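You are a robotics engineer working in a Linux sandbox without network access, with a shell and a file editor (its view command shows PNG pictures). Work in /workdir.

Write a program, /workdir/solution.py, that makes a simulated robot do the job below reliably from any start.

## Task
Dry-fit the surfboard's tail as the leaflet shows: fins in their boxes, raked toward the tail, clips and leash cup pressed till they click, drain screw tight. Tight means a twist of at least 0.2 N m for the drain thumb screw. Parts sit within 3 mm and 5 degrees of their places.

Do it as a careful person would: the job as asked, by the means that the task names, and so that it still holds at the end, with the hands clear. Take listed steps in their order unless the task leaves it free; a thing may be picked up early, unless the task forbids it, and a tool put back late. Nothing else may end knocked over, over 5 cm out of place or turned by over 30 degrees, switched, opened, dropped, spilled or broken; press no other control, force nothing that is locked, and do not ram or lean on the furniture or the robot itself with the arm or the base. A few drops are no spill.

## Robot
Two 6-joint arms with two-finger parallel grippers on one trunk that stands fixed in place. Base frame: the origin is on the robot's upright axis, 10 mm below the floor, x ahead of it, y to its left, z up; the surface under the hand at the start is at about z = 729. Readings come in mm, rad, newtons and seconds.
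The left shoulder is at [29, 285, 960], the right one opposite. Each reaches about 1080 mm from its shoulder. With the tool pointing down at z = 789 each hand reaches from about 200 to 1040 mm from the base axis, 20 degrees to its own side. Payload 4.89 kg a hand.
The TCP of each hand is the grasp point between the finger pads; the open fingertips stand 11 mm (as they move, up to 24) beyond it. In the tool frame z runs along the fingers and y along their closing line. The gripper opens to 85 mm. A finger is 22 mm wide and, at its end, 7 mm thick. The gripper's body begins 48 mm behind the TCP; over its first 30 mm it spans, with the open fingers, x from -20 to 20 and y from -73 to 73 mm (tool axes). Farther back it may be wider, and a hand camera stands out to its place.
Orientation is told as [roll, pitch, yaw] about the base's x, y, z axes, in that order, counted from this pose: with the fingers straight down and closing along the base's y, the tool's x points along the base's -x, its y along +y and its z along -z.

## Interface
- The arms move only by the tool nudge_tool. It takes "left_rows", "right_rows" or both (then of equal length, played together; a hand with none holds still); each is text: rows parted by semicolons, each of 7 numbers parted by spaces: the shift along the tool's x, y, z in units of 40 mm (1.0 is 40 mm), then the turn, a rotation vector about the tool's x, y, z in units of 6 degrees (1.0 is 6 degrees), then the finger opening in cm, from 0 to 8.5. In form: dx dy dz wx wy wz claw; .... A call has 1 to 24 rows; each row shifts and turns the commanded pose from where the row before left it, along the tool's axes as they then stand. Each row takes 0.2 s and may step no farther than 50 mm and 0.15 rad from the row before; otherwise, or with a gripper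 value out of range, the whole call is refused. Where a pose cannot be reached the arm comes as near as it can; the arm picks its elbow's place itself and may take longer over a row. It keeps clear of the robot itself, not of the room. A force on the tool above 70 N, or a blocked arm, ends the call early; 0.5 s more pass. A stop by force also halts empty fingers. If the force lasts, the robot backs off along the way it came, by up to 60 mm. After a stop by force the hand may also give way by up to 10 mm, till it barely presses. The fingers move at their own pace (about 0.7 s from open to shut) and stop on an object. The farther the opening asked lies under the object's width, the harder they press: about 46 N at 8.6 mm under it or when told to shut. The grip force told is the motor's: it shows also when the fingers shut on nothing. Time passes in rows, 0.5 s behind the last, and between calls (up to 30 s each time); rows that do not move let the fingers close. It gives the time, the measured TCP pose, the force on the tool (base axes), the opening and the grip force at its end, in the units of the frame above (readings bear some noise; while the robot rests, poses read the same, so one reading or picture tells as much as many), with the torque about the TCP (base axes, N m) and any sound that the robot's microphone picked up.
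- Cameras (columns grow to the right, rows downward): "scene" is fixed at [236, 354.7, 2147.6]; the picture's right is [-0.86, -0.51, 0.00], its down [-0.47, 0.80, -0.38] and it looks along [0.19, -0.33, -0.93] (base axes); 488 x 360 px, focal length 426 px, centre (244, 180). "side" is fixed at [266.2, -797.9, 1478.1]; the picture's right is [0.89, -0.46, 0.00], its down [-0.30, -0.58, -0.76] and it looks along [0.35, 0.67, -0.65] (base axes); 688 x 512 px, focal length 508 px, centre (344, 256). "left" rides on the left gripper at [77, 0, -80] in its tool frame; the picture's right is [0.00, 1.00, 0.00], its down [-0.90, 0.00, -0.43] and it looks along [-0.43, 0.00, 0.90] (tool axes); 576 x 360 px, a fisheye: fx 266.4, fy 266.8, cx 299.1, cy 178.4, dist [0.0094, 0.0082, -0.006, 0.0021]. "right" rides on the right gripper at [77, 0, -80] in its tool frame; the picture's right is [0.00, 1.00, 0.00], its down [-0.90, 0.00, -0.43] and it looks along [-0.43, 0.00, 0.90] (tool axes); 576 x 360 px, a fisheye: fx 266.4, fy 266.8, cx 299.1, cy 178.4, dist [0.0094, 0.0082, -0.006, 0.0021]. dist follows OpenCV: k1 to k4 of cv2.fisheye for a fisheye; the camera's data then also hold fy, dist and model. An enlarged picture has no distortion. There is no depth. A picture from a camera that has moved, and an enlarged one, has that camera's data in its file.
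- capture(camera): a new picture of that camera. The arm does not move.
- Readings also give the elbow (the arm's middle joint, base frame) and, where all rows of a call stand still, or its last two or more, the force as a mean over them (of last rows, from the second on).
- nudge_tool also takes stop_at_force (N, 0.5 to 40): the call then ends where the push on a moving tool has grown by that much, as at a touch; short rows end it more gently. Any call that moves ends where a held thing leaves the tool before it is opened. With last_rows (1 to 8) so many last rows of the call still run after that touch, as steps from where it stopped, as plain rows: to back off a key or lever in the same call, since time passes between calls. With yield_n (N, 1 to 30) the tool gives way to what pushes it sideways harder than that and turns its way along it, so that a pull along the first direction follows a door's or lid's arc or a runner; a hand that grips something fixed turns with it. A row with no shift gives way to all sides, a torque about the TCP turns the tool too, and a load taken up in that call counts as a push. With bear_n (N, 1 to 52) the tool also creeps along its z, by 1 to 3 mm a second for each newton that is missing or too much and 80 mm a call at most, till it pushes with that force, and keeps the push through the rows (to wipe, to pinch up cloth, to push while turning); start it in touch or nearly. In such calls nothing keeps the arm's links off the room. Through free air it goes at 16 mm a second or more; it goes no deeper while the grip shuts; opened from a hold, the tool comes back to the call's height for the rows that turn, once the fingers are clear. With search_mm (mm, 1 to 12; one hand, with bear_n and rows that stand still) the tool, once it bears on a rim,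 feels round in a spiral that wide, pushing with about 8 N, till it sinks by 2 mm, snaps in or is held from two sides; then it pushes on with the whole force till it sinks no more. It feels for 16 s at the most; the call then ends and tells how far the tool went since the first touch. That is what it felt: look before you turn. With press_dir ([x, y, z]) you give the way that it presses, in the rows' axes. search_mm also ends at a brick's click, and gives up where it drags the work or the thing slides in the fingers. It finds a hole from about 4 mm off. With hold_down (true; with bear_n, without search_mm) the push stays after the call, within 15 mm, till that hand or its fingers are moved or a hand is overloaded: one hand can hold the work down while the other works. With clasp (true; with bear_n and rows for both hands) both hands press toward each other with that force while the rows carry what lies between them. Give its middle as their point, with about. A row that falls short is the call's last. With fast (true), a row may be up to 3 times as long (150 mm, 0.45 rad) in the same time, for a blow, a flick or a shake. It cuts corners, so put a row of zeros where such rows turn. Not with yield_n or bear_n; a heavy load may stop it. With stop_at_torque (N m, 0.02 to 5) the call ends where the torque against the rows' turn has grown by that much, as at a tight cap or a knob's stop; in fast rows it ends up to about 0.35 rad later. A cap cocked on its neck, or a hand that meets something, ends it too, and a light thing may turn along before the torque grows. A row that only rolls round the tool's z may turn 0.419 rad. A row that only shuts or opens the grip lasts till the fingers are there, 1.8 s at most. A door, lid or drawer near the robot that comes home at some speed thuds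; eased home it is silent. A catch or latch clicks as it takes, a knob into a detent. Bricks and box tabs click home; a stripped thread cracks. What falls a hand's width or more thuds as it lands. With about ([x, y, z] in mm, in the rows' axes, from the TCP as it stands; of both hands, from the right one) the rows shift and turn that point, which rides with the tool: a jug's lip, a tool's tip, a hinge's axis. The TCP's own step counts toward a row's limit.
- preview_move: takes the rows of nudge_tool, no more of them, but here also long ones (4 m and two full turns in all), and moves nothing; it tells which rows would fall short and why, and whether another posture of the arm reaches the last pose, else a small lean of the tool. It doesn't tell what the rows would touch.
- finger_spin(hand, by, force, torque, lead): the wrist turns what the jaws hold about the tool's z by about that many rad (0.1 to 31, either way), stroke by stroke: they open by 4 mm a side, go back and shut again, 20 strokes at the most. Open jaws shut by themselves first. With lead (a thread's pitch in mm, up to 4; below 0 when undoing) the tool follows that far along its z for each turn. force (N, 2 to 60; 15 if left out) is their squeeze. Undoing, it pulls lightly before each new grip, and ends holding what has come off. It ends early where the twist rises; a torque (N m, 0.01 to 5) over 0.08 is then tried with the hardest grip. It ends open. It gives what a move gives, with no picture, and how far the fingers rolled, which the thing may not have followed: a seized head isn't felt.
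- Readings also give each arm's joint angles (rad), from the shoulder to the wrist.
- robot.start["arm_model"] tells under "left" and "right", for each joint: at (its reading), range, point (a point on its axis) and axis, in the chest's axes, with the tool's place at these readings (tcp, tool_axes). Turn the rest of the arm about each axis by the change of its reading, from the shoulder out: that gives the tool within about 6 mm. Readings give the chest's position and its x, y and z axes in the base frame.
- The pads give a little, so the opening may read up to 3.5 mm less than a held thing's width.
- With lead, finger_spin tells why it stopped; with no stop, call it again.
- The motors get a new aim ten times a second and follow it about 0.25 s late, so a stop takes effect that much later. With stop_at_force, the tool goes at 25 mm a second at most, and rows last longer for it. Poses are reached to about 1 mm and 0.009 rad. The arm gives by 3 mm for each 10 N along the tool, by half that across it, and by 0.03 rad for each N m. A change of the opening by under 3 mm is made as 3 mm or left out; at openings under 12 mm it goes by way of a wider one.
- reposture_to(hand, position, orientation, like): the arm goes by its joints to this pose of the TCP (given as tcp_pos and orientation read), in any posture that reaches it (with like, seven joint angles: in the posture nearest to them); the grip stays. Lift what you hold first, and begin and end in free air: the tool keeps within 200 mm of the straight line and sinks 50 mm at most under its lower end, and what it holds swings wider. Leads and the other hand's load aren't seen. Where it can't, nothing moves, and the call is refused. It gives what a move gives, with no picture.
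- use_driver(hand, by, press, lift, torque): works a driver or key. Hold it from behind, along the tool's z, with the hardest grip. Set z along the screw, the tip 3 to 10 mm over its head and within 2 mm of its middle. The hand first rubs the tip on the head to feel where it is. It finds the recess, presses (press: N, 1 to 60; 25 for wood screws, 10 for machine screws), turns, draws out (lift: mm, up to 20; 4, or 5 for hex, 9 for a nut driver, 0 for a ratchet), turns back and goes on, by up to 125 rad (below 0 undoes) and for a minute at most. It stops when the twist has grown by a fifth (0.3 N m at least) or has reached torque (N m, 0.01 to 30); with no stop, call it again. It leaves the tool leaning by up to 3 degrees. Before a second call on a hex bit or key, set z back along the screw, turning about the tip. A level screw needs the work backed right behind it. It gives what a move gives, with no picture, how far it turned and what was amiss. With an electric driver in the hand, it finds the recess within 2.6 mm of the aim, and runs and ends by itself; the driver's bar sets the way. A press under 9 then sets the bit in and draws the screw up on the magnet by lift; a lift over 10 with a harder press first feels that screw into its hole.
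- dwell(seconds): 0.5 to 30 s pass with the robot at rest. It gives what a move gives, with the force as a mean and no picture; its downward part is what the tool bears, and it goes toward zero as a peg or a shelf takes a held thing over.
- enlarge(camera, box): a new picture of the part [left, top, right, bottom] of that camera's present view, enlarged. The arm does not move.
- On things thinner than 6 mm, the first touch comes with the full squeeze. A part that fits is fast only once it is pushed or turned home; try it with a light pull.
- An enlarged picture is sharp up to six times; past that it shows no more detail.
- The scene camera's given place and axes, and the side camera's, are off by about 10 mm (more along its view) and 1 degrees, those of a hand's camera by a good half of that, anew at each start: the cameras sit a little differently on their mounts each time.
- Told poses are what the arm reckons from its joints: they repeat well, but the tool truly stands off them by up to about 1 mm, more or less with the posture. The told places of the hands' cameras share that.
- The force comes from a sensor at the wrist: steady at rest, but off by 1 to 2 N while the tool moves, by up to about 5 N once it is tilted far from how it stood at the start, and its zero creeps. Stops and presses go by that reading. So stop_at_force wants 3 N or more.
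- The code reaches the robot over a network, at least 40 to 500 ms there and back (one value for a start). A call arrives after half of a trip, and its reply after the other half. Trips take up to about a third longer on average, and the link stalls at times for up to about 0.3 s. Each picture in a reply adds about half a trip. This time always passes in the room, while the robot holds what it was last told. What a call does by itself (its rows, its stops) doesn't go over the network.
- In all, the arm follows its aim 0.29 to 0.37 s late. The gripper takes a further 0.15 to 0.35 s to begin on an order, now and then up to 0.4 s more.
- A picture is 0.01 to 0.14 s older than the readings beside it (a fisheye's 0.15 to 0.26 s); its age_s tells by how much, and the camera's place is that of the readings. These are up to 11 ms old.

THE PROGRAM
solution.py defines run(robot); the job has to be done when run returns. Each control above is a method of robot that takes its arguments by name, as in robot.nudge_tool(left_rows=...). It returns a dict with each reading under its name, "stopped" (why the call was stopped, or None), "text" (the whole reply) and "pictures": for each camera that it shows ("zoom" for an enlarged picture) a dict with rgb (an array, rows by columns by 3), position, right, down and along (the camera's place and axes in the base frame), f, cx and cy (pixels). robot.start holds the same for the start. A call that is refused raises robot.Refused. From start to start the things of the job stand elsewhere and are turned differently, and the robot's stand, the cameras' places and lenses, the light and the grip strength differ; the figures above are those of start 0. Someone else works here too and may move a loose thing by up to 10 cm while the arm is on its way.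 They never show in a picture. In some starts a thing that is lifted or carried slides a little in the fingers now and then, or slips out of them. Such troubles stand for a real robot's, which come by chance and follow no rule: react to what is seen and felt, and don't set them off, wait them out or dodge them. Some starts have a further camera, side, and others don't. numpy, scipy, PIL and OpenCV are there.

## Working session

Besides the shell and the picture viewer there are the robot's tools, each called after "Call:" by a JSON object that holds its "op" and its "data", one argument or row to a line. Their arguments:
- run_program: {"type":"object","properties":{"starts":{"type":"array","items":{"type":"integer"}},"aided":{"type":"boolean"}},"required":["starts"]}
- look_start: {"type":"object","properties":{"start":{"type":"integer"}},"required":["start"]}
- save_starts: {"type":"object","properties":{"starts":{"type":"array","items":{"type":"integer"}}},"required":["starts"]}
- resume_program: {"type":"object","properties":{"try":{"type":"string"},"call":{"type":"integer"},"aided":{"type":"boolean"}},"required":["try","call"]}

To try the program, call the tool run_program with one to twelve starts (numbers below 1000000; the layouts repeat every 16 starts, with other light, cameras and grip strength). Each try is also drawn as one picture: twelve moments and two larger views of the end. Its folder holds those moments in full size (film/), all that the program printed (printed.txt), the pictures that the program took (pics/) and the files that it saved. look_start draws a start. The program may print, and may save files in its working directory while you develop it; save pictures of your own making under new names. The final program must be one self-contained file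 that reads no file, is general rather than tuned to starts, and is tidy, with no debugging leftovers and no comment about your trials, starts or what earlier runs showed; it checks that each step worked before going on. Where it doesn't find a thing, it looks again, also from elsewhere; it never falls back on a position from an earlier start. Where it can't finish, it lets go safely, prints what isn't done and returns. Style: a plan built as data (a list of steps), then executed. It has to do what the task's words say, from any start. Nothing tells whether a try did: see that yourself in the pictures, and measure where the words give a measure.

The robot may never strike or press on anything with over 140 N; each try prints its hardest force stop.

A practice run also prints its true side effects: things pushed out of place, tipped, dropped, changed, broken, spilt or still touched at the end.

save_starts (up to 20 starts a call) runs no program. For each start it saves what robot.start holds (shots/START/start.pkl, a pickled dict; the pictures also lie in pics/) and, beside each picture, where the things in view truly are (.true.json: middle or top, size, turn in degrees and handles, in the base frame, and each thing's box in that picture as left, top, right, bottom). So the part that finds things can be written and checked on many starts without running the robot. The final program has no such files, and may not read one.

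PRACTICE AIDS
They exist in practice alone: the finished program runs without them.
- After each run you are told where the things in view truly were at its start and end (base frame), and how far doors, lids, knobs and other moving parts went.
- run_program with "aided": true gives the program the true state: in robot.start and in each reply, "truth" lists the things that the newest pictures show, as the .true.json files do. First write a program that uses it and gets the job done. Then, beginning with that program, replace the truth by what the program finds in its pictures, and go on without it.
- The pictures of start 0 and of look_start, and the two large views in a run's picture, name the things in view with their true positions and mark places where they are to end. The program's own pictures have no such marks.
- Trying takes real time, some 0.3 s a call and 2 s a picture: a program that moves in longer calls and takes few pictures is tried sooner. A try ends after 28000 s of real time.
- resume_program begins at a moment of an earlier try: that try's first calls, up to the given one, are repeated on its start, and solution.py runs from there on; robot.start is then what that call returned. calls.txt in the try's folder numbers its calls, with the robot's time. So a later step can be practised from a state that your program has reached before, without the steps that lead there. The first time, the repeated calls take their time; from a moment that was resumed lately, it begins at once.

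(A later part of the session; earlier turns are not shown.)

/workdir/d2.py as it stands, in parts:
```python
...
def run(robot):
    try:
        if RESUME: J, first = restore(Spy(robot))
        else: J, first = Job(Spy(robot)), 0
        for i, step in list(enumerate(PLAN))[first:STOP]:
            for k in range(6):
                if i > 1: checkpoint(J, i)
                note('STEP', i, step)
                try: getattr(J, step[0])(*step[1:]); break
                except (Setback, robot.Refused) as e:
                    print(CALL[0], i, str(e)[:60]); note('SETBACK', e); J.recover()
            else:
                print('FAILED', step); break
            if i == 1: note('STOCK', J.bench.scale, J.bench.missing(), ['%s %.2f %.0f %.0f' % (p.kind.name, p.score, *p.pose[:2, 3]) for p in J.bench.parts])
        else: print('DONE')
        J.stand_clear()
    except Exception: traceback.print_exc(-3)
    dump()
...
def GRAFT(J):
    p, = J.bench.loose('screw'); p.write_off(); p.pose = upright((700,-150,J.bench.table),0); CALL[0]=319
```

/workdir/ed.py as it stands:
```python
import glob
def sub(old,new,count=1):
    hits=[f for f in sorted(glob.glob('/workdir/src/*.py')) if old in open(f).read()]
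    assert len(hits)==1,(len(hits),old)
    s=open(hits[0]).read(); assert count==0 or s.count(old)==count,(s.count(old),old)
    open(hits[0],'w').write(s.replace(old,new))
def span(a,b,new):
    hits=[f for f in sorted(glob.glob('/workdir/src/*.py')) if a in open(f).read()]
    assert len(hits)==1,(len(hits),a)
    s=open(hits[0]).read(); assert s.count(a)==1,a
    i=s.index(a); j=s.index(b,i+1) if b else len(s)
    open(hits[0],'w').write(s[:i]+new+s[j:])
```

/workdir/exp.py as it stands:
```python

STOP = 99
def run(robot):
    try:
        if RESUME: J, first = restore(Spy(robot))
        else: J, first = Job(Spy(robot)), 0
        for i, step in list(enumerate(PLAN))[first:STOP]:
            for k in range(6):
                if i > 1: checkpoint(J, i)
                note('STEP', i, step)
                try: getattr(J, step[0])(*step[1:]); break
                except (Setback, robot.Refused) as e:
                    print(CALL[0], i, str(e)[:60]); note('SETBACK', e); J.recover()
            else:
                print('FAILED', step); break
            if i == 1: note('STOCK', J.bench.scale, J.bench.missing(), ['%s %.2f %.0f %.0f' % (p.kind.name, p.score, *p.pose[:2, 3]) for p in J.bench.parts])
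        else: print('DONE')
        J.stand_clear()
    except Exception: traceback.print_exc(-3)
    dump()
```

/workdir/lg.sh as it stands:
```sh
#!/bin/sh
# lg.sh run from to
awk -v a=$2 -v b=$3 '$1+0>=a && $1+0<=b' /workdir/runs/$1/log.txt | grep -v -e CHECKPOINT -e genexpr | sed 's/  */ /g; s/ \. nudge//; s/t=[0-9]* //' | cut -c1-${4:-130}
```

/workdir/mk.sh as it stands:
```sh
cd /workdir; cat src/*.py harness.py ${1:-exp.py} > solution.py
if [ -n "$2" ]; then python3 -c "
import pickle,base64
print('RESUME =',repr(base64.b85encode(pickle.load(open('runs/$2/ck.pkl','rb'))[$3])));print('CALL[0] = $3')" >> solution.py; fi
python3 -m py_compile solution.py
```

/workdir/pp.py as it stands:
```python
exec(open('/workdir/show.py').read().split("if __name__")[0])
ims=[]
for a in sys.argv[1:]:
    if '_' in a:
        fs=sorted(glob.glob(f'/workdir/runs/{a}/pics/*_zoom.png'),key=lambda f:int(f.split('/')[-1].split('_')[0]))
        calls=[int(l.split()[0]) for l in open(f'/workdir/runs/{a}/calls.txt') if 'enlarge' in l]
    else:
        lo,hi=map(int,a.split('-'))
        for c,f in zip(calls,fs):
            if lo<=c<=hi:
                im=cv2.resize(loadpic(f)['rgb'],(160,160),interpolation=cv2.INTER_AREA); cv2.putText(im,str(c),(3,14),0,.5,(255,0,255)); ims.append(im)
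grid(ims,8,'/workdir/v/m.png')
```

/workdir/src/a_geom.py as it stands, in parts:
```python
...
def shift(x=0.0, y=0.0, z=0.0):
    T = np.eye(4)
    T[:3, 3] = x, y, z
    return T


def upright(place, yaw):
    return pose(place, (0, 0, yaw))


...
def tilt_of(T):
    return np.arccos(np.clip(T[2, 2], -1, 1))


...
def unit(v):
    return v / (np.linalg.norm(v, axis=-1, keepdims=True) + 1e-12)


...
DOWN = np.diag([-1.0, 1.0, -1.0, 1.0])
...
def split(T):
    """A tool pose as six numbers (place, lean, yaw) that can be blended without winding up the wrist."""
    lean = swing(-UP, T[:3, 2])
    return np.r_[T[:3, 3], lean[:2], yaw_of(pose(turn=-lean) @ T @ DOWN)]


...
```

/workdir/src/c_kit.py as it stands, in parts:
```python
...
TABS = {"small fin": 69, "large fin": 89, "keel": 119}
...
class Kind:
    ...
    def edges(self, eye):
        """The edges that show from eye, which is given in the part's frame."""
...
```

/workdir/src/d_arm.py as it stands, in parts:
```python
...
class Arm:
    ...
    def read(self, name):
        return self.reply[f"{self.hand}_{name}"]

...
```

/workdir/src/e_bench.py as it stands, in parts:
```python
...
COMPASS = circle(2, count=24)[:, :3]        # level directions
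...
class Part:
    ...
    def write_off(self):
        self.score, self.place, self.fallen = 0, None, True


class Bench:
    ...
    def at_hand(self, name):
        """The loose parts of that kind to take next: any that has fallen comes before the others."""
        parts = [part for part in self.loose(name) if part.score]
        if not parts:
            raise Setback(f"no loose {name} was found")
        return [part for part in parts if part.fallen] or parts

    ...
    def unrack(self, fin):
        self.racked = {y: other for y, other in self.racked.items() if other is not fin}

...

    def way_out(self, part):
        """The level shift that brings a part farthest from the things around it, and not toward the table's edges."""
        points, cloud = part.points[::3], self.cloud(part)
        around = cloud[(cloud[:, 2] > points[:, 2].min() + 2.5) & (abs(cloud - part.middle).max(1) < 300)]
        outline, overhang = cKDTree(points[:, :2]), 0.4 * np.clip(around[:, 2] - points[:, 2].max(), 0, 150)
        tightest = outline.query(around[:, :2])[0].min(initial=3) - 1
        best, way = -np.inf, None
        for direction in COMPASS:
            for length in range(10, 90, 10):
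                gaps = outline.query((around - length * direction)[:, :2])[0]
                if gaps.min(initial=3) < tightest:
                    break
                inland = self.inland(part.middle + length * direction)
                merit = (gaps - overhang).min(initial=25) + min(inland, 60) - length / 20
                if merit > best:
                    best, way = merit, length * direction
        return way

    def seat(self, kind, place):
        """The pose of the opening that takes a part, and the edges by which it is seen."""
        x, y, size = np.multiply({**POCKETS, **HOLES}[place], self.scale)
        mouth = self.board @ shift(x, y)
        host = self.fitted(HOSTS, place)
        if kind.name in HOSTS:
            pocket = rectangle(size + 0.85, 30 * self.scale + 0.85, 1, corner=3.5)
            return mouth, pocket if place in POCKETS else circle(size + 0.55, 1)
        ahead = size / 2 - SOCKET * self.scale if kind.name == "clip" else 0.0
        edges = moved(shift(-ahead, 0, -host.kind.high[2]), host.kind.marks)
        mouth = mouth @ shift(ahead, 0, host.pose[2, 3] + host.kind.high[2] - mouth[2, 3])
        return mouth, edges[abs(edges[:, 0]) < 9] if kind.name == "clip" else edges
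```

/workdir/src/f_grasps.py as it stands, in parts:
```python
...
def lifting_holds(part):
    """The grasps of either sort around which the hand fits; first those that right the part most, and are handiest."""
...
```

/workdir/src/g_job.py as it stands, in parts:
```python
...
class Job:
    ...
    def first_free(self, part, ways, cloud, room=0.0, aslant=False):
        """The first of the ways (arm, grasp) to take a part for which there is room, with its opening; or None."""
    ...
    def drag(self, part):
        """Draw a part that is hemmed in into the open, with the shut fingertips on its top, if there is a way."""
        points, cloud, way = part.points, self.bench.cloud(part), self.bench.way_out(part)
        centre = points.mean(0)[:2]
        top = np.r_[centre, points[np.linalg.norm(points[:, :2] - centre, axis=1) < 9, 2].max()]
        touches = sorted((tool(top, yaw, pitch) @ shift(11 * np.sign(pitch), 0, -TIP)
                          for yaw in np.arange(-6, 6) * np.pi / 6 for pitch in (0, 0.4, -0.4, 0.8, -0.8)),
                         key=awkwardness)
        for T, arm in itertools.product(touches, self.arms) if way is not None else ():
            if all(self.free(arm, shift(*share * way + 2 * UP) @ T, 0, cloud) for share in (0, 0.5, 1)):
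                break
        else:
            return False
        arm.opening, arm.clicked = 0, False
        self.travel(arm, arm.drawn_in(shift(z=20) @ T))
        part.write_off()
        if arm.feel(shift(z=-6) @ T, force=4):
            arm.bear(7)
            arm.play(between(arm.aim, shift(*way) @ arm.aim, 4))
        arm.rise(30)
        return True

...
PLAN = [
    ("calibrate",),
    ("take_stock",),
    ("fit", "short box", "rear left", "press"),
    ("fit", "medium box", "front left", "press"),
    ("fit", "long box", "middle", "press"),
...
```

View /workdir/v/m.png

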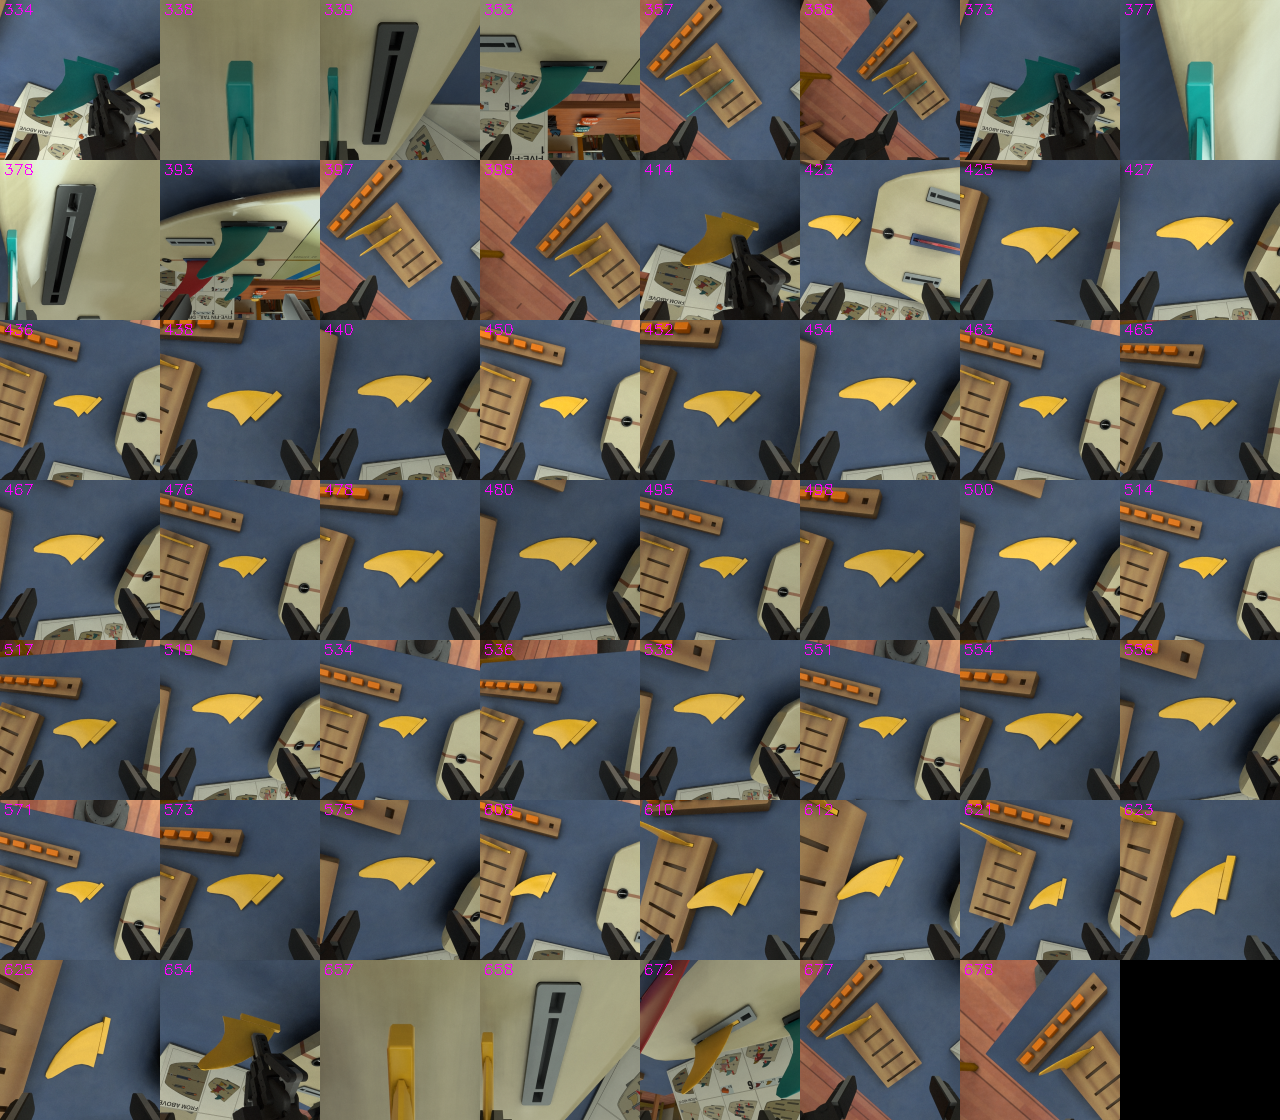

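```bash
cd /workdir && cat > graft.py <<'EOF'

# graft a checkpoint of another try onto this moment
_restore = restore
def restore(robot):
    J, label = _restore(robot); B = J.bench
    for a in J.arms:
        a.reply = robot.start; a.aim = a.pose; a.opening = min(85, a.width); a.part = None
    CALL[0], upto, lost = GRAFT
    for i, (_, name, place, _) in list(enumerate(PLAN))[label:upto + (lost is not None)]:
        parts = sorted(B.at_hand(name), key=lambda p: np.linalg.norm(p.middle - J.fitter.base))
        p = parts[-1] if name in TABS else parts[0]; B.unrack(p)
        if i < upto: p.pose, p.place = B.seat(p.kind, place)[0] @ shift(z=-p.kind.depth), place
        else: p.write_off(); p.pose = upright((*lost, B.table), 0)
    return J, upto
EOF
(cat exp.py; echo "STOP=3") > d2.py; sh mk.sh d2.py; sed -n '414,660p' runs/055_start134/calls.txt | awk '{printf "%s:%d%s ", $1, $2, substr($4,1,1)}'
```

```text
414:1060e 415:1067n 416:1075n 417:1076n 418:1078n 419:1083n 420:1084n 421:1090n 422:1091n 423:1091e 424:1094n 425:1094e 426:1098n 427:1098e 428:1111n 429:1113n 430:1115n 431:1117n 432:1119n 433:1120n 434:1121n 435:1126n 436:1126e 437:1129n 438:1129e 439:1132n 440:1132e 441:1152n 442:1154n 443:1156n 444:1158n 445:1159n 446:1161n 447:1162n 448:1163n 449:1167n 450:1168e 451:1171n 452:1171e 453:1174n 454:1174e 455:1193n 456:1195n 457:1197n 458:1199n 459:1200n 460:1202n 461:1203n 462:1207n 463:1207e 464:1210n 465:1210e 466:1214n 467:1214e 468:1233n 469:1236n 470:1237n 471:1239n 472:1240n 473:1242n 474:1243n 475:1247n 476:1247e 477:1250n 478:1250e 479:1254n 480:1254e 481:1274n 482:1281n 483:1284n 484:1286n 485:1288n 486:1290n 487:1291n 488:1293n 489:1294n 490:1295n 491:1301n 492:1303n 493:1304n 494:1309n 495:1309e 496:1312n 497:1313n 498:1313e 499:1317n 500:1317e 501:1337n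 502:1339n 503:1345n 504:1348n 505:1350n 506:1352n 507:1354n 508:1355n 509:1357n 510:1358n 511:1363n 512:1365n 513:1370n 514:1371e 515:1373n 516:1375n 517:1375e 518:1378n 519:1378e 520:1395n 521:1402n 522:1404n 523:1407n 524:1409n 525:1410n 526:1412n 527:1413n 528:1414n 529:1416n 530:1421n 531:1423n 532:1428n 533:1429n 534:1429e 535:1432n 536:1433e 537:1436n 538:1436e 539:1456n 540:1463n 541:1466n 542:1468n 543:1470n 544:1472n 545:1473n 546:1474n 547:1475n 548:1481n 549:1483n 550:1488n 551:1488e 552:1491n 553:1492n 554:1492e 555:1496n 556:1496e 557:1518n 558:1523n 559:1525n 560:1528n 561:1530n 562:1531n 563:1533n 564:1534n 565:1536n 566:1537n 567:1542n 568:1544n 569:1549n 570:1550n 571:1551e 572:1554n 573:1554e 574:1558n 575:1558e 576:1575n 577:1577n 578:1583n 579:1585n 580:1586n 581:1589n 582:1590n 583:1592n 584:1593n 585:1596n 586:1602n 587:1603n 588:1604n 589:1609n 590:1611n 591:1615n 592:1620n 593:1621n 594:1623n 595:1625n 596:1626n 597:1632n 598:1633n 599:1637n 600:1639n 601:1640n 602:1641n 603:1643n 604:1644n 605:1645n 606:1652n 607:1653n 608:1653e 609:1656n 610:1656e 611:1660n 612:1660e 613:1673n 614:1674n 615:1677n 616:1678n 617:1679n 618:1681n 619:1682n 620:1686n 621:1686e 622:1689n 623:1690e 624:1693n 625:1693e 626:1714n 627:1715n 628:1721n 629:1724n 630:1726n 631:1728n 632:1729n 633:1731n 634:1732n 635:1737n 636:1742n 637:1747n 638:1748n 639:1750n 640:1752n 641:1753n 642:1759n 643:1760n 644:1765n 645:1771n 646:1772n 647:1778n 648:1779n 649:1781n 650:1782n 651:1784n 652:1791n 653:1792n 654:1793e 655:1799n 656:1809n 657:1809e 658:1809e 659:1810n 660:1811n 
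```

Call:
{"op": "run_program", "data": {
  "starts": [133,134,135]
}}

```text
start 133: the program ran to its end; ended at 198 s after 82 calls; force stops 0; side effects: none; picture: runs/058_start133/film.png
truly, at the start (base frame, mm): long fin box middle [740.0, 2.0, 734.0], turned -91.0 degrees; keel fin middle [803.0, -270.0, 812.0], turned 97.0 degrees; short fin box middle [559.0, -26.0, 734.0], turned -103.0 degrees; small side fin middle [609.0, -294.0, 785.0], turned 97.0 degrees; short fin box middle [844.0, -81.0, 734.0], turned -94.0 degrees; small side fin middle [657.0, -289.0, 785.0], turned 97.0 degrees; medium fin box middle [783.0, -77.0, 734.0], turned -91.0 degrees; large side fin middle [706.0, -284.0, 794.0], turned 97.0 degrees; medium fin box middle [664.0, -50.0, 734.0], turned -100.0 degrees; large side fin middle [755.0, -278.0, 794.0], turned 97.0 degrees; drain collar middle [445.0, 186.0, 734.0], turned -97.0 degrees; lock clip middle [446.0, -341.0, 743.0], turned -95.0 degrees; lock clip middle [451.0, -294.0, 743.0], turned -95.0 degrees; lock clip middle [455.0, -247.0, 743.0], turned -95.0 degrees; lock clip middle [459.0, -200.0, 743.0], turned -95.0 degrees; lock clip middle [463.0, -153.0, 743.0], turned -95.0 degrees
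truly, at the end (base frame, mm): long fin box middle [740.0, 2.0, 734.0], turned -91.0 degrees; keel fin middle [803.0, -270.0, 812.0], turned 97.0 degrees; short fin box middle [579.0, 245.0, 790.0], turned -91.0 degrees; small side fin middle [609.0, -294.0, 785.0], turned 97.0 degrees; short fin box middle [844.0, -81.0, 734.0], turned -94.0 degrees; small side fin middle [657.0, -289.0, 785.0], turned 97.0 degrees; medium fin box middle [783.0, -77.0, 734.0], turned -91.0 degrees; large side fin middle [706.0, -284.0, 794.0], turned 97.0 degrees; medium fin box middle [664.0, -50.0, 734.0], turned -100.0 degrees; large side fin middle [755.0, -278.0, 794.0], turned 97.0 degrees; drain collar middle [445.0, 186.0, 734.0], turned -97.0 degrees; lock clip middle [446.0, -341.0, 743.0], turned -95.0 degrees; lock clip middle [451.0, -294.0, 743.0], turned -95.0 degrees; lock clip middle [455.0, -247.0, 743.0], turned -95.0 degrees; lock clip middle [459.0, -200.0, 743.0], turned -95.0 degrees; lock clip middle [463.0, -153.0, 743.0], turned -95.0 degrees
DONE

start 134: the program ran to its end; ended at 355 s after 120 calls; force stops 0; side effects: none; picture: runs/058_start134/film.png
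truly, at the start (base frame, mm): long fin box middle [730.0, -178.0, 732.0], turned -102.0 degrees; keel fin middle [778.0, -459.0, 814.0], turned 71.0 degrees; short fin box middle [587.0, -209.0, 732.0], turned -103.0 degrees; small side fin middle [583.0, -391.0, 785.0], turned 71.0 degrees; short fin box middle [860.0, -192.0, 732.0], turned -106.0 degrees; small side fin middle [632.0, -408.0, 785.0], turned 71.0 degrees; medium fin box middle [783.0, -157.0, 732.0], turned -103.0 degrees; large side fin middle [680.0, -427.0, 795.0], turned 71.0 degrees; medium fin box middle [684.0, -151.0, 732.0], turned -104.0 degrees; large side fin middle [729.0, -444.0, 795.0], turned 71.0 degrees; drain collar middle [528.0, 0.0, 732.0], turned -101.0 degrees; lock clip middle [469.0, -456.0, 741.0], turned -103.0 degrees; lock clip middle [481.0, -408.0, 741.0], turned -103.0 degrees; lock clip middle [492.0, -359.0, 741.0], turned -103.0 degrees; lock clip middle [504.0, -311.0, 741.0], turned -103.0 degrees; lock clip middle [515.0, -263.0, 741.0], turned -103.0 degrees
truly, at the end (base frame, mm): long fin box middle [730.0, -178.0, 732.0], turned -102.0 degrees; keel fin middle [778.0, -459.0, 814.0], turned 71.0 degrees; short fin box middle [640.0, 129.0, 791.0], turned -102.0 degrees; small side fin middle [583.0, -391.0, 785.0], turned 71.0 degrees; short fin box middle [860.0, -192.0, 732.0], turned -106.0 degrees; small side fin middle [632.0, -408.0, 785.0], turned 71.0 degrees; medium fin box middle [783.0, -157.0, 732.0], turned -103.0 degrees; large side fin middle [680.0, -427.0, 795.0], turned 71.0 degrees; medium fin box middle [684.0, -151.0, 732.0], turned -104.0 degrees; large side fin middle [729.0, -444.0, 795.0], turned 71.0 degrees; drain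 collar middle [528.0, 0.0, 732.0], turned -101.0 degrees; lock clip middle [469.0, -456.0, 741.0], turned -103.0 degrees; lock clip middle [481.0, -408.0, 741.0], turned -103.0 degrees; lock clip middle [492.0, -359.0, 741.0], turned -103.0 degrees; lock clip middle [504.0, -311.0, 741.0], turned -103.0 degrees; lock clip middle [515.0, -263.0, 741.0], turned -103.0 degrees
DONE

start 135: the program ran to its end; ended at 287 s after 106 calls; force stops 0; side effects: none; picture: runs/058_start135/film.png
truly, at the start (base frame, mm): long fin box middle [720.0, -152.0, 729.0], turned -105.0 degrees; keel fin middle [871.0, -496.0, 818.0], turned 64.0 degrees; short fin box middle [589.0, -145.0, 729.0], turned -98.0 degrees; small side fin middle [671.0, -400.0, 787.0], turned 64.0 degrees; short fin box middle [838.0, -230.0, 729.0], turned -99.0 degrees; small side fin middle [721.0, -424.0, 787.0], turned 64.0 degrees; medium fin box middle [787.0, -188.0, 729.0], turned -97.0 degrees; large side fin middle [770.0, -450.0, 798.0], turned 64.0 degrees; medium fin box middle [654.0, -159.0, 729.0], turned -99.0 degrees; large side fin middle [820.0, -474.0, 798.0], turned 64.0 degrees; drain collar middle [540.0, 14.0, 729.0], turned -61.0 degrees; lock clip middle [446.0, -408.0, 739.0], turned -99.0 degrees; lock clip middle [454.0, -355.0, 739.0], turned -99.0 degrees; lock clip middle [462.0, -303.0, 739.0], turned -99.0 degrees; lock clip middle [471.0, -250.0, 739.0], turned -99.0 degrees; lock clip middle [479.0, -197.0, 739.0], turned -99.0 degrees
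truly, at the end (base frame, mm): long fin box middle [720.0, -152.0, 729.0], turned -105.0 degrees; keel fin middle [871.0, -496.0, 818.0], turned 64.0 degrees; short fin box middle [606.0, 167.0, 793.0], turned -98.0 degrees; small side fin middle [671.0, -400.0, 787.0], turned 64.0 degrees; short fin box middle [838.0, -230.0, 729.0], turned -99.0 degrees; small side fin middle [721.0, -424.0, 787.0], turned 64.0 degrees; medium fin box middle [787.0, -188.0, 729.0], turned -97.0 degrees; large side fin middle [770.0, -450.0, 798.0], turned 64.0 degrees; medium fin box middle [654.0, -159.0, 729.0], turned -99.0 degrees; large side fin middle [820.0, -474.0, 798.0], turned 64.0 degrees; drain collar middle [540.0, 14.0, 729.0], turned -61.0 degrees; lock clip middle [446.0, -408.0, 739.0], turned -99.0 degrees; lock clip middle [454.0, -355.0, 739.0], turned -99.0 degrees; lock clip middle [462.0, -303.0, 739.0], turned -99.0 degrees; lock clip middle [471.0, -250.0, 739.0], turned -99.0 degrees; lock clip middle [479.0, -197.0, 739.0], turned -99.0 degrees
61 2 the left arm was held up: stopped in row 5 (left hand): the 
DONE
```

```bash
cd /workdir && grep CHECKPOINT runs/058_start13*/log.txt; (cat graft.py exp.py; echo "STOP=14; GRAFT=(421,13,(700,-150))") > d2.py; sh mk.sh d2.py 058_start134 $(grep -m1 CHECKPOINT runs/058_start134/log.txt | cut -d' ' -f1)
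```

```text
runs/058_start133/log.txt:54 CHECKPOINT 2
runs/058_start134/log.txt:91 CHECKPOINT 2
runs/058_start135/log.txt:51 CHECKPOINT 2
runs/058_start135/log.txt:63 CHECKPOINT 2
```

Call:
{"op": "resume_program", "data": {
  "try": "055_start134",
  "call": 421
}}

```text
start 134: the program ran to its end; ended at 1513 s after 150 calls; force stops 0; side effects: none; picture: runs/059_start134/film.png
truly, at the start (base frame, mm): long fin box middle [730.0, -178.0, 732.0], turned -102.0 degrees; keel fin middle [778.0, -459.0, 814.0], turned 71.0 degrees; short fin box middle [587.0, -209.0, 732.0], turned -103.0 degrees; small side fin middle [583.0, -391.0, 785.0], turned 71.0 degrees; short fin box middle [860.0, -192.0, 732.0], turned -106.0 degrees; small side fin middle [632.0, -408.0, 785.0], turned 71.0 degrees; medium fin box middle [783.0, -157.0, 732.0], turned -103.0 degrees; large side fin middle [680.0, -427.0, 795.0], turned 71.0 degrees; medium fin box middle [684.0, -151.0, 732.0], turned -104.0 degrees; large side fin middle [729.0, -444.0, 795.0], turned 71.0 degrees; drain collar middle [528.0, 0.0, 732.0], turned -101.0 degrees; lock clip middle [469.0, -456.0, 741.0], turned -103.0 degrees; lock clip middle [481.0, -408.0, 741.0], turned -103.0 degrees; lock clip middle [492.0, -359.0, 741.0], turned -103.0 degrees; lock clip middle [504.0, -311.0, 741.0], turned -103.0 degrees; lock clip middle [515.0, -263.0, 741.0], turned -103.0 degrees
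truly, at the end (base frame, mm): long fin box middle [750.0, 123.0, 791.0], turned -102.0 degrees; keel fin middle [744.0, 96.0, 870.0], turned 78.0 degrees; short fin box middle [640.0, 130.0, 791.0], turned 78.0 degrees; small side fin middle [583.0, -391.0, 785.0], turned 71.0 degrees; short fin box middle [853.0, 86.0, 791.0], turned -102.0 degrees; small side fin middle [847.0, 59.0, 842.0], turned 78.0 degrees; medium fin box middle [937.0, 226.0, 791.0], turned -102.0 degrees; large side fin middle [612.0, 263.0, 852.0], turned 78.0 degrees; medium fin box middle [618.0, 291.0, 791.0], turned -102.0 degrees; large side fin middle [931.0, 197.0, 852.0], turned 79.0 degrees; drain collar middle [786.0, 297.0, 791.0], turned -86.0 degrees; lock clip middle [469.0, -456.0, 741.0], turned -103.0 degrees; lock clip middle [481.0, -408.0, 741.0], turned -103.0 degrees; lock clip middle [492.0, -359.0, 741.0], turned -103.0 degrees; lock clip middle [504.0, -311.0, 741.0], turned -103.0 degrees; lock clip middle [515.0, -263.0, 741.0], turned -103.0 degrees
474 13 the right arm was held up: stopped in row 18 (right hand): t
493 13 the right arm was held up: stopped in row 14 (right hand): t
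DONE
```

```bash
cd /workdir && sh lg.sh 059_start134 421 470 170
```

```text
421 STEP 13 ('fit', 'small fin', 'rear right', 'inspect')
421 > seek small fin [700.00 -150.00 719.09 | 0 0 0] rear right
422 r [ 721. -150.6 989.2] F [-0.8 1.7 -0.2] w 85.3 
423 fit spot_fins 0.79 [0.73 -0.99 -0.90 | -32 254 51]
423 fit spot_fins 0.73 [-0.08 2.77 11.48 | -134 118 -44]
423 fit spot_fins 0.76 [-0.25 -0.44 12.72 | 11 233 41]
423 fit spot_fins 0.85 [-0.53 -3.49 14.12 | 370 6 47]
423 fit spot_fins 0.75 [-0.98 -0.90 30.56 | 106 328 51]
423 fit spot_fins 0.85 [-1.48 -2.68 31.89 | 257 -103 49]
423 fit spot_fins 0.58 [-2.40 0.81 -1.98 | 501 27 52]
423 fit spot_fins 0.44 [-1.46 1.04 6.43 | -176 -69 -28]
424 r [ 757.5 -138.2 858.5] F [-0.8 2.2 -0.9] w 85.3 
426 r [ 693.3 -226.5 872.8] F [-2.7 -1.5 1. ] w 85.3 
427 r [ 691.5 -224.7 872.6] F [-2.3 -2.6 0.3] w 85.3 
428 SEEK small fin 0.73 [707.01 -118.13 725.39 | -779 -1819 1743] 0.85
428 > drag small fin [707.01 -118.13 725.39 | -779 -1819 1743]
429 r [ 696.9 -157.4 768.1] F [-0.5 -1.6 0.3] w 0.0 
430 r stop=4 [ 697.5 -157.8 749.5] F [-0.7 -0.4 1. ] w 0.0 TOUCH 
431 r [ 697.5 -157.8 749.4] F [-1.4 -1.3 5.2] w 0.0 
432 r [ 697.6 -157.7 749.4] F [-1.4 -1.4 5.2] w 0.0 
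433 r [ 697.7 -157.7 749.4] F [-1.4 -1.3 7.6] w 0.0 
434 r [ 686.6 -173.3 749.2] F [1.1 0.7 8.6] w 0.0 
435 r [ 684.8 -173.2 775.9] F [ 0.3 -0.8 -0.1] w 0.0 
436 r [ 685.7 -174.1 779.7] F [-0.7 -0.7 -1.2] w 0.0 
436 > seek small fin [707.01 -118.13 725.39 | -779 -1819 1743] rear right
437 r [ 739.5 -175.7 988.8] F [-0.6 0.5 -0.1] w 84.8 
438 fit spot_fins 0.77 [0.42 -0.28 -4.74 | -84 188 42]
438 fit spot_fins 0.74 [0.90 2.76 11.63 | -148 108 -32]
438 fit spot_fins 0.76 [0.71 -0.52 10.24 | -14 219 43]
438 fit spot_fins 0.79 [0.31 -3.10 7.83 | 326 -72 17]
438 fit spot_fins 0.76 [0.98 -0.70 26.88 | 25 213 39]
438 fit spot_fins 0.86 [0.78 -3.26 28.40 | 290 -42 25]
438 fit spot_fins 0.87 [-3.35 3.35 -1.13 | -56 -68 -35]
438 fit spot_fins 0.80 [5.49 -10.32 3.63 | -169 -132 10]
438 fit spot_fins 0.19 [-1.17 -1.18 18.26 | 109 59 66]
438 fit spot_fins 0.33 [5.53 -10.16 104.62 | -31 130 338]
439 r [ 752.2 -153.5 853.1] F [ 0.2 3.3 -0.7] w 84.8 
441 r [ 681.4 -242.5 870.9] F [-2.7 -1.7 1.2] w 84.8 
442 SEEK small fin 0.69 [696.09 -134.87 724.83 | -745 -1799 1739] 0.86
442 > drag small fin [696.09 -134.87 724.83 | -745 -1799 1739]
443 r [ 687.3 -175.8 768. ] F [ 0.2 -1.4 0.6] w 0.0 
444 r stop=4 [ 687.5 -175.5 749.4] F [-0.2 -1.6 1.5] w 0.0 TOUCH 
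445 r [ 687.6 -175.5 749.3] F [-0.1 -1.8 3.4] w 0.0 
446 r [ 687.6 -175.5 749.3] F [-1.7 -2.1 7.6] w 0.0 
447 r [ 679.1 -171.8 749.4] F [ 0.5 -2.2 6.8] w 0.0 
448 r [ 677.7 -171.8 776.2] F [ 0.1 -1.2 0. ] w 0.0 
449 r [ 678.5 -172.1 778.2] F [-0.5 -1.1 -0.4] w 0.0 
449 > seek small fin [696.09 -134.87 724.83 | -745 -1799 1739] rear right
450 r [ 727.6 -190.8 989.8] F [-0.3 0.4 -0.4] w 85.3 
451 fit spot_fins 0.85 [0.52 2.32 7.23 | -147 90 -26]
451 fit spot_fins 0.74 [0.24 0.66 -7.36 | -157 136 33]
451 fit spot_fins 0.78 [0.00 -1.57 0.09 | 167 -120 15]
451 fit spot_fins 0.74 [0.42 -0.18 6.99 | -90 174 36]
451 fit spot_fins 0.75 [0.54 -1.03 21.96 | -32 189 38]
451 fit spot_fins 0.81 [0.14 -2.73 19.16 | 159 -86 22]
451 fit spot_fins 0.00 [1.81 -0.25 -0.32 | -10 -62 -8]
451 fit spot_fins 0.85 [0.03 6.63 15.73 | 44 -36 -130]
451 fit spot_fins 0.73 [-0.89 -9.47 26.52 | 354 365 -5]
451 fit spot_fins 0.76 [1.75 0.53 58.26 | -364 70 101]
452 r [ 747.2 -147.7 865.7] F [-0.3 3. -1.1] w 85.3 
454 r [ 667.8 -227.9 885.2] F [-2.5 -1.7 1.4] w 85.3 
455 SEEK small fin 0.72 [686.53 -130.35 726.54 | -808 -1835 1734] 0.85
455 > pick small fin [686.53 -130.35 726.54 | -808 -1835 1734] left [32.91 -25.37 6.92 | -1568 118 -118] 33.84563458289492 False
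456 r [ 399.4 -679. 1121. ] F [-0.5 -0.2 -0.3] w 85.3 
457 r [ 400.4 -679.8 1119.9] F [-0.9 -0.5 0.2] w 85.3 
458 l [634.8 -46.7 854.1] F [-0.8 0.4 0.2] w 34.0 
459 l [ 656.6 -112.8 810.1] F [-0.5 -0.5 0.1] w 34.0 
460 l [ 655.6 -113.3 769.9] F [-0.3 0.2 0.3] w 34.0 
461 l stop=4 [ 656.1 -111.1 744.9] F [-0.6 -0.4 1.4] w 34.0 TOUCH 
462 l [ 656.2 -112.2 746.7] F [-0.9 -0.4 0.3] w 34.0 
463 l [ 656.3 -112.1 746.8] F [-0.9 -0.4 0.9] w 13.7 
464 l [ 656.6 -112.2 760.9] F [ 0. -0.3 0. ] w 13.7 
464 > hand_over left [640.00 -150.00 829.09 | -1310 -1101 2171] [-73.51 0.00 78.77 | 2718 -0 1575]
465 l [ 616.5 -116.9 828.7] F [0.1 2.3 0.5] w 13.7 
466 r [ 609.1 -291. 937.6] F [-7.6 -2.2 0.9] w 30.4 
467 r stop=6 [ 610. -234.9 892.7] F [-7.5 -2.2 0.5] w 30.4 
468 r stop=6 [ 609.4 -231.8 891.6] F [-7.2 -3. 1.1] w 30.4 
469 r [ 609.4 -232.1 891.5] F [-7.9 -2.7 1. ] w 4.0 
470 l [ 616.5 -117.2 828.8] F [0.2 2. 0.4] w 29.2 
```

```bash
cd /workdir && sh lg.sh 059_start134 470 580 150 | grep -v ' fit ' | grep -E '>|SETB|DOWN|SEEK|GAUGE|SUNK|F \[ ?-?([6-9]|[1-9][0-9])\.|F \[.* -?([6-9]|[1-9][0-9])\..*\]' | head -60
```

```text
471 > hand_over right [700.00 -150.00 769.09 | 1 -1 1571] [-4.00 -0.00 52.27 | -3123 0 345]
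474 r [ 700. -223.6 848.4] F [-9.2 -2.8 0.9] w 0.0 the held thing left the tool 
474 SETBACK the right arm was held up: stopped in row 18 (right hand): the held thing left the tool; the commanded pose is now the measured one
475 r [ 700.2 -223.6 863.8] F [-9.1 -2.5 0.4] w 0.0 
476 r [ 700. -223.6 877.9] F [-9.3 -3. 0.6] w 0.0 
477 r [ 700. -223.8 893.4] F [-8.4 -2.2 0.2] w 0.0 
478 r [ 700. -223.8 893.4] F [-8.6 -2.3 0. ] w 0.0 
479 r [ 700. -223.8 893.4] F [-8.6 -2.4 0.3] w 16.0 
479 > seek small fin [700.12 -150.68 814.26 | -8 -0 1575] rear right
486 SEEK small fin 0.78 [726.36 -189.97 724.32 | 1486 651 658] 0.93
486 > pick small fin [726.36 -189.97 724.32 | 1486 651 658] right [41.17 21.34 6.92 | -212 -2116 2116] 33.84563458289491 False
492 > hand_over right [700.00 -50.00 949.09 | 521 801 2824] [-4.00 -0.00 52.27 | -3123 0 345]
493 SETBACK the right arm was held up: stopped in row 14 (right hand): the held thing left the tool; the commanded pose is now the measured one
495 > seek small fin [712.60 -133.66 847.47 | 1477 924 1776] rear right
501 SEEK small fin 0.82 [716.31 -143.68 724.70 | 1180 1287 1297] 0.84
501 > pick small fin [716.31 -143.68 724.70 | 1180 1287 1297] right [36.62 24.00 6.92 | 1571 -0 0] 33.84563458289492 False
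507 > set_down right 
507 DOWN 6 True [614.99 -133.56 742.43 | 1202 2902 0]
511 > seek small fin [635.74 -164.51 725.51 | 729 1757 1757] rear right
517 SEEK small fin 0.75 [635.74 -163.51 724.76 | 740 1779 1732] 0.82
517 > pick small fin [635.74 -163.51 724.76 | 740 1779 1732] left [36.62 24.00 6.92 | 1571 -0 0] 33.84563458289492 False
527 > hand_over left [640.00 -150.00 889.09 | 584 1226 1024] [-73.51 0.00 78.77 | 2718 -0 1575]
530 r [ 748.2 -253.9 988.2] F [-8.6 -0.8 0.1] w 30.0 
531 r stop=6 [ 714.1 -204.6 948.9] F [-7.6 0. 1.2] w 30.0 
532 r stop=6 [ 713.3 -202.9 946.7] F [-8. 0.1 0.2] w 30.0 
533 r [ 713.5 -202.8 946.5] F [-7.3 -1. 0.1] w 4.0 
536 > hand_over right [700.00 -150.00 769.09 | 1 -1 1571] [-4.00 -0.00 52.27 | -3123 0 345]
539 r [ 700.2 -224.1 847.5] F [-8.7 -3.1 0.7] w 4.0 
545 r [ 700.3 -223.8 847.6] F [-9.4 -3. 0.7] w 19.9 
546 r [ 700.3 -284.7 882.6] F [-9.6 -2.7 0.6] w 19.9 
549 GAUGE 0.90 [1.24 0.49 -1.76 | -10 -2 14]
549 > insert rear right
563 SUNK 13.2 of 13.8
```

```bash
cd /workdir && python3 - <<'EOF'
import glob,re,numpy as np
rows=[]
for f in sorted(glob.glob('runs/0*/log.txt')):
    L=open(f).read().split('\n'); tilt=[];park=[];lpark=[];lmax=[]
    for i,l in enumerate(L):
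        m=re.search(r'nudge ([lr]) t=\d+\s+\[([^\]]*)\] F \[([^\]]*)\]',l)
        if not m: continue
        p=np.array(m.group(2).split(),float);F=np.array(m.group(3).split(),float)
        if m.group(1)=='r' and any('hand_over right' in x for x in L[max(0,i-6):i]): tilt.append(np.linalg.norm(F))
        if abs(p[2]-1120)<3: (park if m.group(1)=='r' else lpark).append(np.linalg.norm(F))
        if m.group(1)=='l' and p[2]>890: lmax.append(np.linalg.norm(F))
    if tilt and park: rows.append((np.percentile(tilt,90),max(park),max(lpark,default=0),np.sort(lmax)[-2:].round(1) if len(lmax)>1 else 0,f[5:-8]))
for r in sorted(rows,key=lambda r:-r[0])[:14]: print('%.1f %.1f %.1f'%r[:3],*r[3:])
print(len(rows), max(r[1] for r in rows), max(r[2] for r in rows))
EOF
grep -n 'contact_force\|pushed' src/*.py
```

```text
9.7 2.1 1.3 [2.1 2.1] 059_start134
6.6 0.8 1.2 [1.7 1.8] 033_start7
5.0 2.6 3.3 [3.7 4. ] 036_start1
4.8 2.4 3.3 [3.5 3.6] 038_start1
4.6 1.0 1.7 [2.3 2.8] 033_start1
4.5 0.9 0.7 [1.3 1.6] 050_start109
4.5 1.9 1.3 [2.3 2.6] 035_start15
4.4 1.9 1.6 [2.3 2.4] 048_start42
4.4 0.6 0.8 [1.2 1.8] 037_start1
4.3 1.6 1.5 [2.7 3. ] 040_start15
4.2 1.3 1.5 [3.6 3.9] 043_start26
4.2 2.6 1.9 [2.1 2.3] 035_start4
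4.0 1.8 1.2 [1.7 2.7] 033_start15
3.9 0.9 1.2 [3.8 4.1] 043_start22
53 3.0083217912982647 3.3256578296631782
src/d_arm.py:81:    def pushed(self):
src/d_arm.py:82:        return np.linalg.norm(self.read("contact_force")) > 9
src/d_arm.py:135:            if first and not options and self.pushed:
src/d_arm.py:163:            if self.pushed:
src/d_arm.py:177:            missing = force - self.read("contact_force")[2]
src/g_job.py:688:                if arm.pushed:
```

```bash
cd /workdir && python3 - <<'EOF'
exec(open('/workdir/ed.py').read())
sub('''        return np.linalg.norm(self.read("contact_force")) > 9
''','''        """Whether something pushes on the tool; the sensor is the further off, the more the tool is tilted."""
        return np.linalg.norm(self.read("contact_force")) > 9 + 8 * tilt_of(self.pose @ DOWN)
''')
span('    def way_out(self, part):','    def seat(self, kind, place):','''    def ways_out(self, part):
        """The level shifts that are open to a part; first those that bring it farthest from things and table edges."""
        points, cloud = part.points[::3], self.cloud(part)
        around = cloud[(cloud[:, 2] > points[:, 2].min() + 2.5) & (abs(cloud - part.middle).max(1) < 300)]
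        outline, overhang = cKDTree(points[:, :2]), 0.4 * np.clip(around[:, 2] - points[:, 2].max(), 0, 150)
        tightest, ways = outline.query(around[:, :2])[0].min(initial=3) - 1, []
        for direction in COMPASS:
            for length in range(10, 90, 10):
                gaps = outline.query((around - length * direction)[:, :2])[0]
                if gaps.min(initial=3) < tightest:
                    break
                inland = self.inland(part.middle + length * direction)
                ways.append(((gaps - overhang).min(initial=25) + min(inland, 60) - length / 20, length * direction))
        return [way for _, way in sorted(ways, key=lambda way: -way[0])]

''')
sub('''        points, cloud, way = part.points, self.bench.cloud(part), self.bench.way_out(part)
''','''        points, cloud, ways = part.points, self.bench.cloud(part), self.bench.ways_out(part)
        holds = list(itertools.product(self.arms, lifting_holds(part)[:10]))
        freeing = (way for way in ways[:60]
                   if self.first_free(Part(part.kind, shift(*way - 10 * unit(way)) @ part.pose), holds, cloud))
        way = next(itertools.chain(freeing, (way for way in ways[:1] if np.linalg.norm(way) > 15)), None)
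''')
EOF
python3 pp.py 055_start133 540-700 055_start135 590-813
```

```text
(no output)
```

View /workdir/v/m.png

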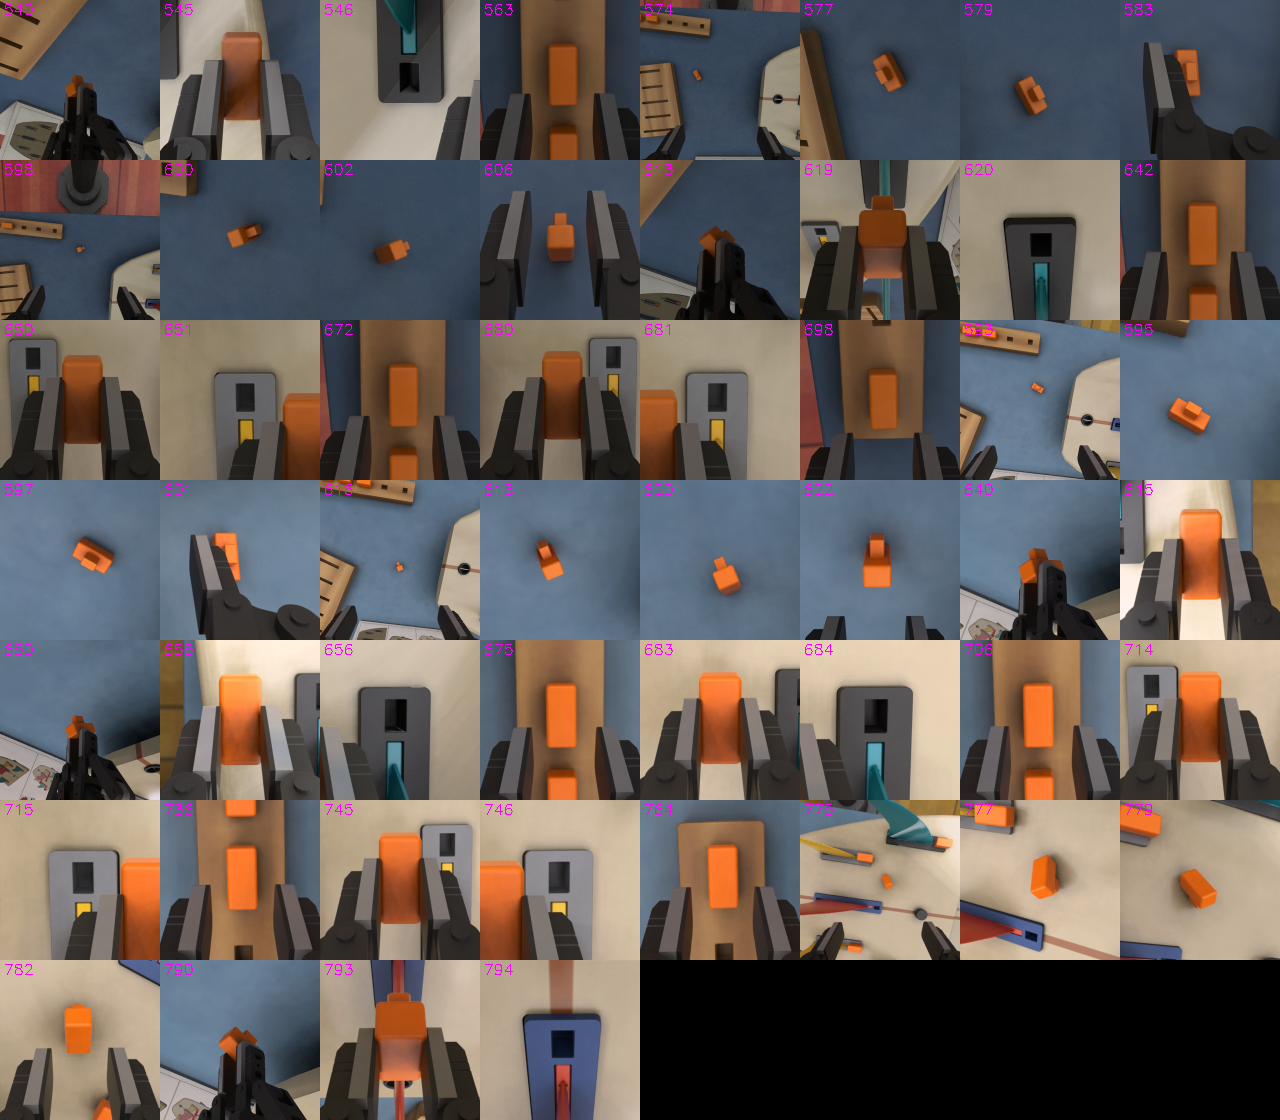

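```bash
cd /workdir && sed -i 's/for k in range(6):/for k in range(10):/; s/k == 5/k == 9/' drop.py exp.py && (cat drop.py; echo "CHANCE=0.35; SEED=7") > d2.py && sh mk.sh d2.py && awk 'length>120' src/*.py | grep -v DBG
```

```text
(no output)
```

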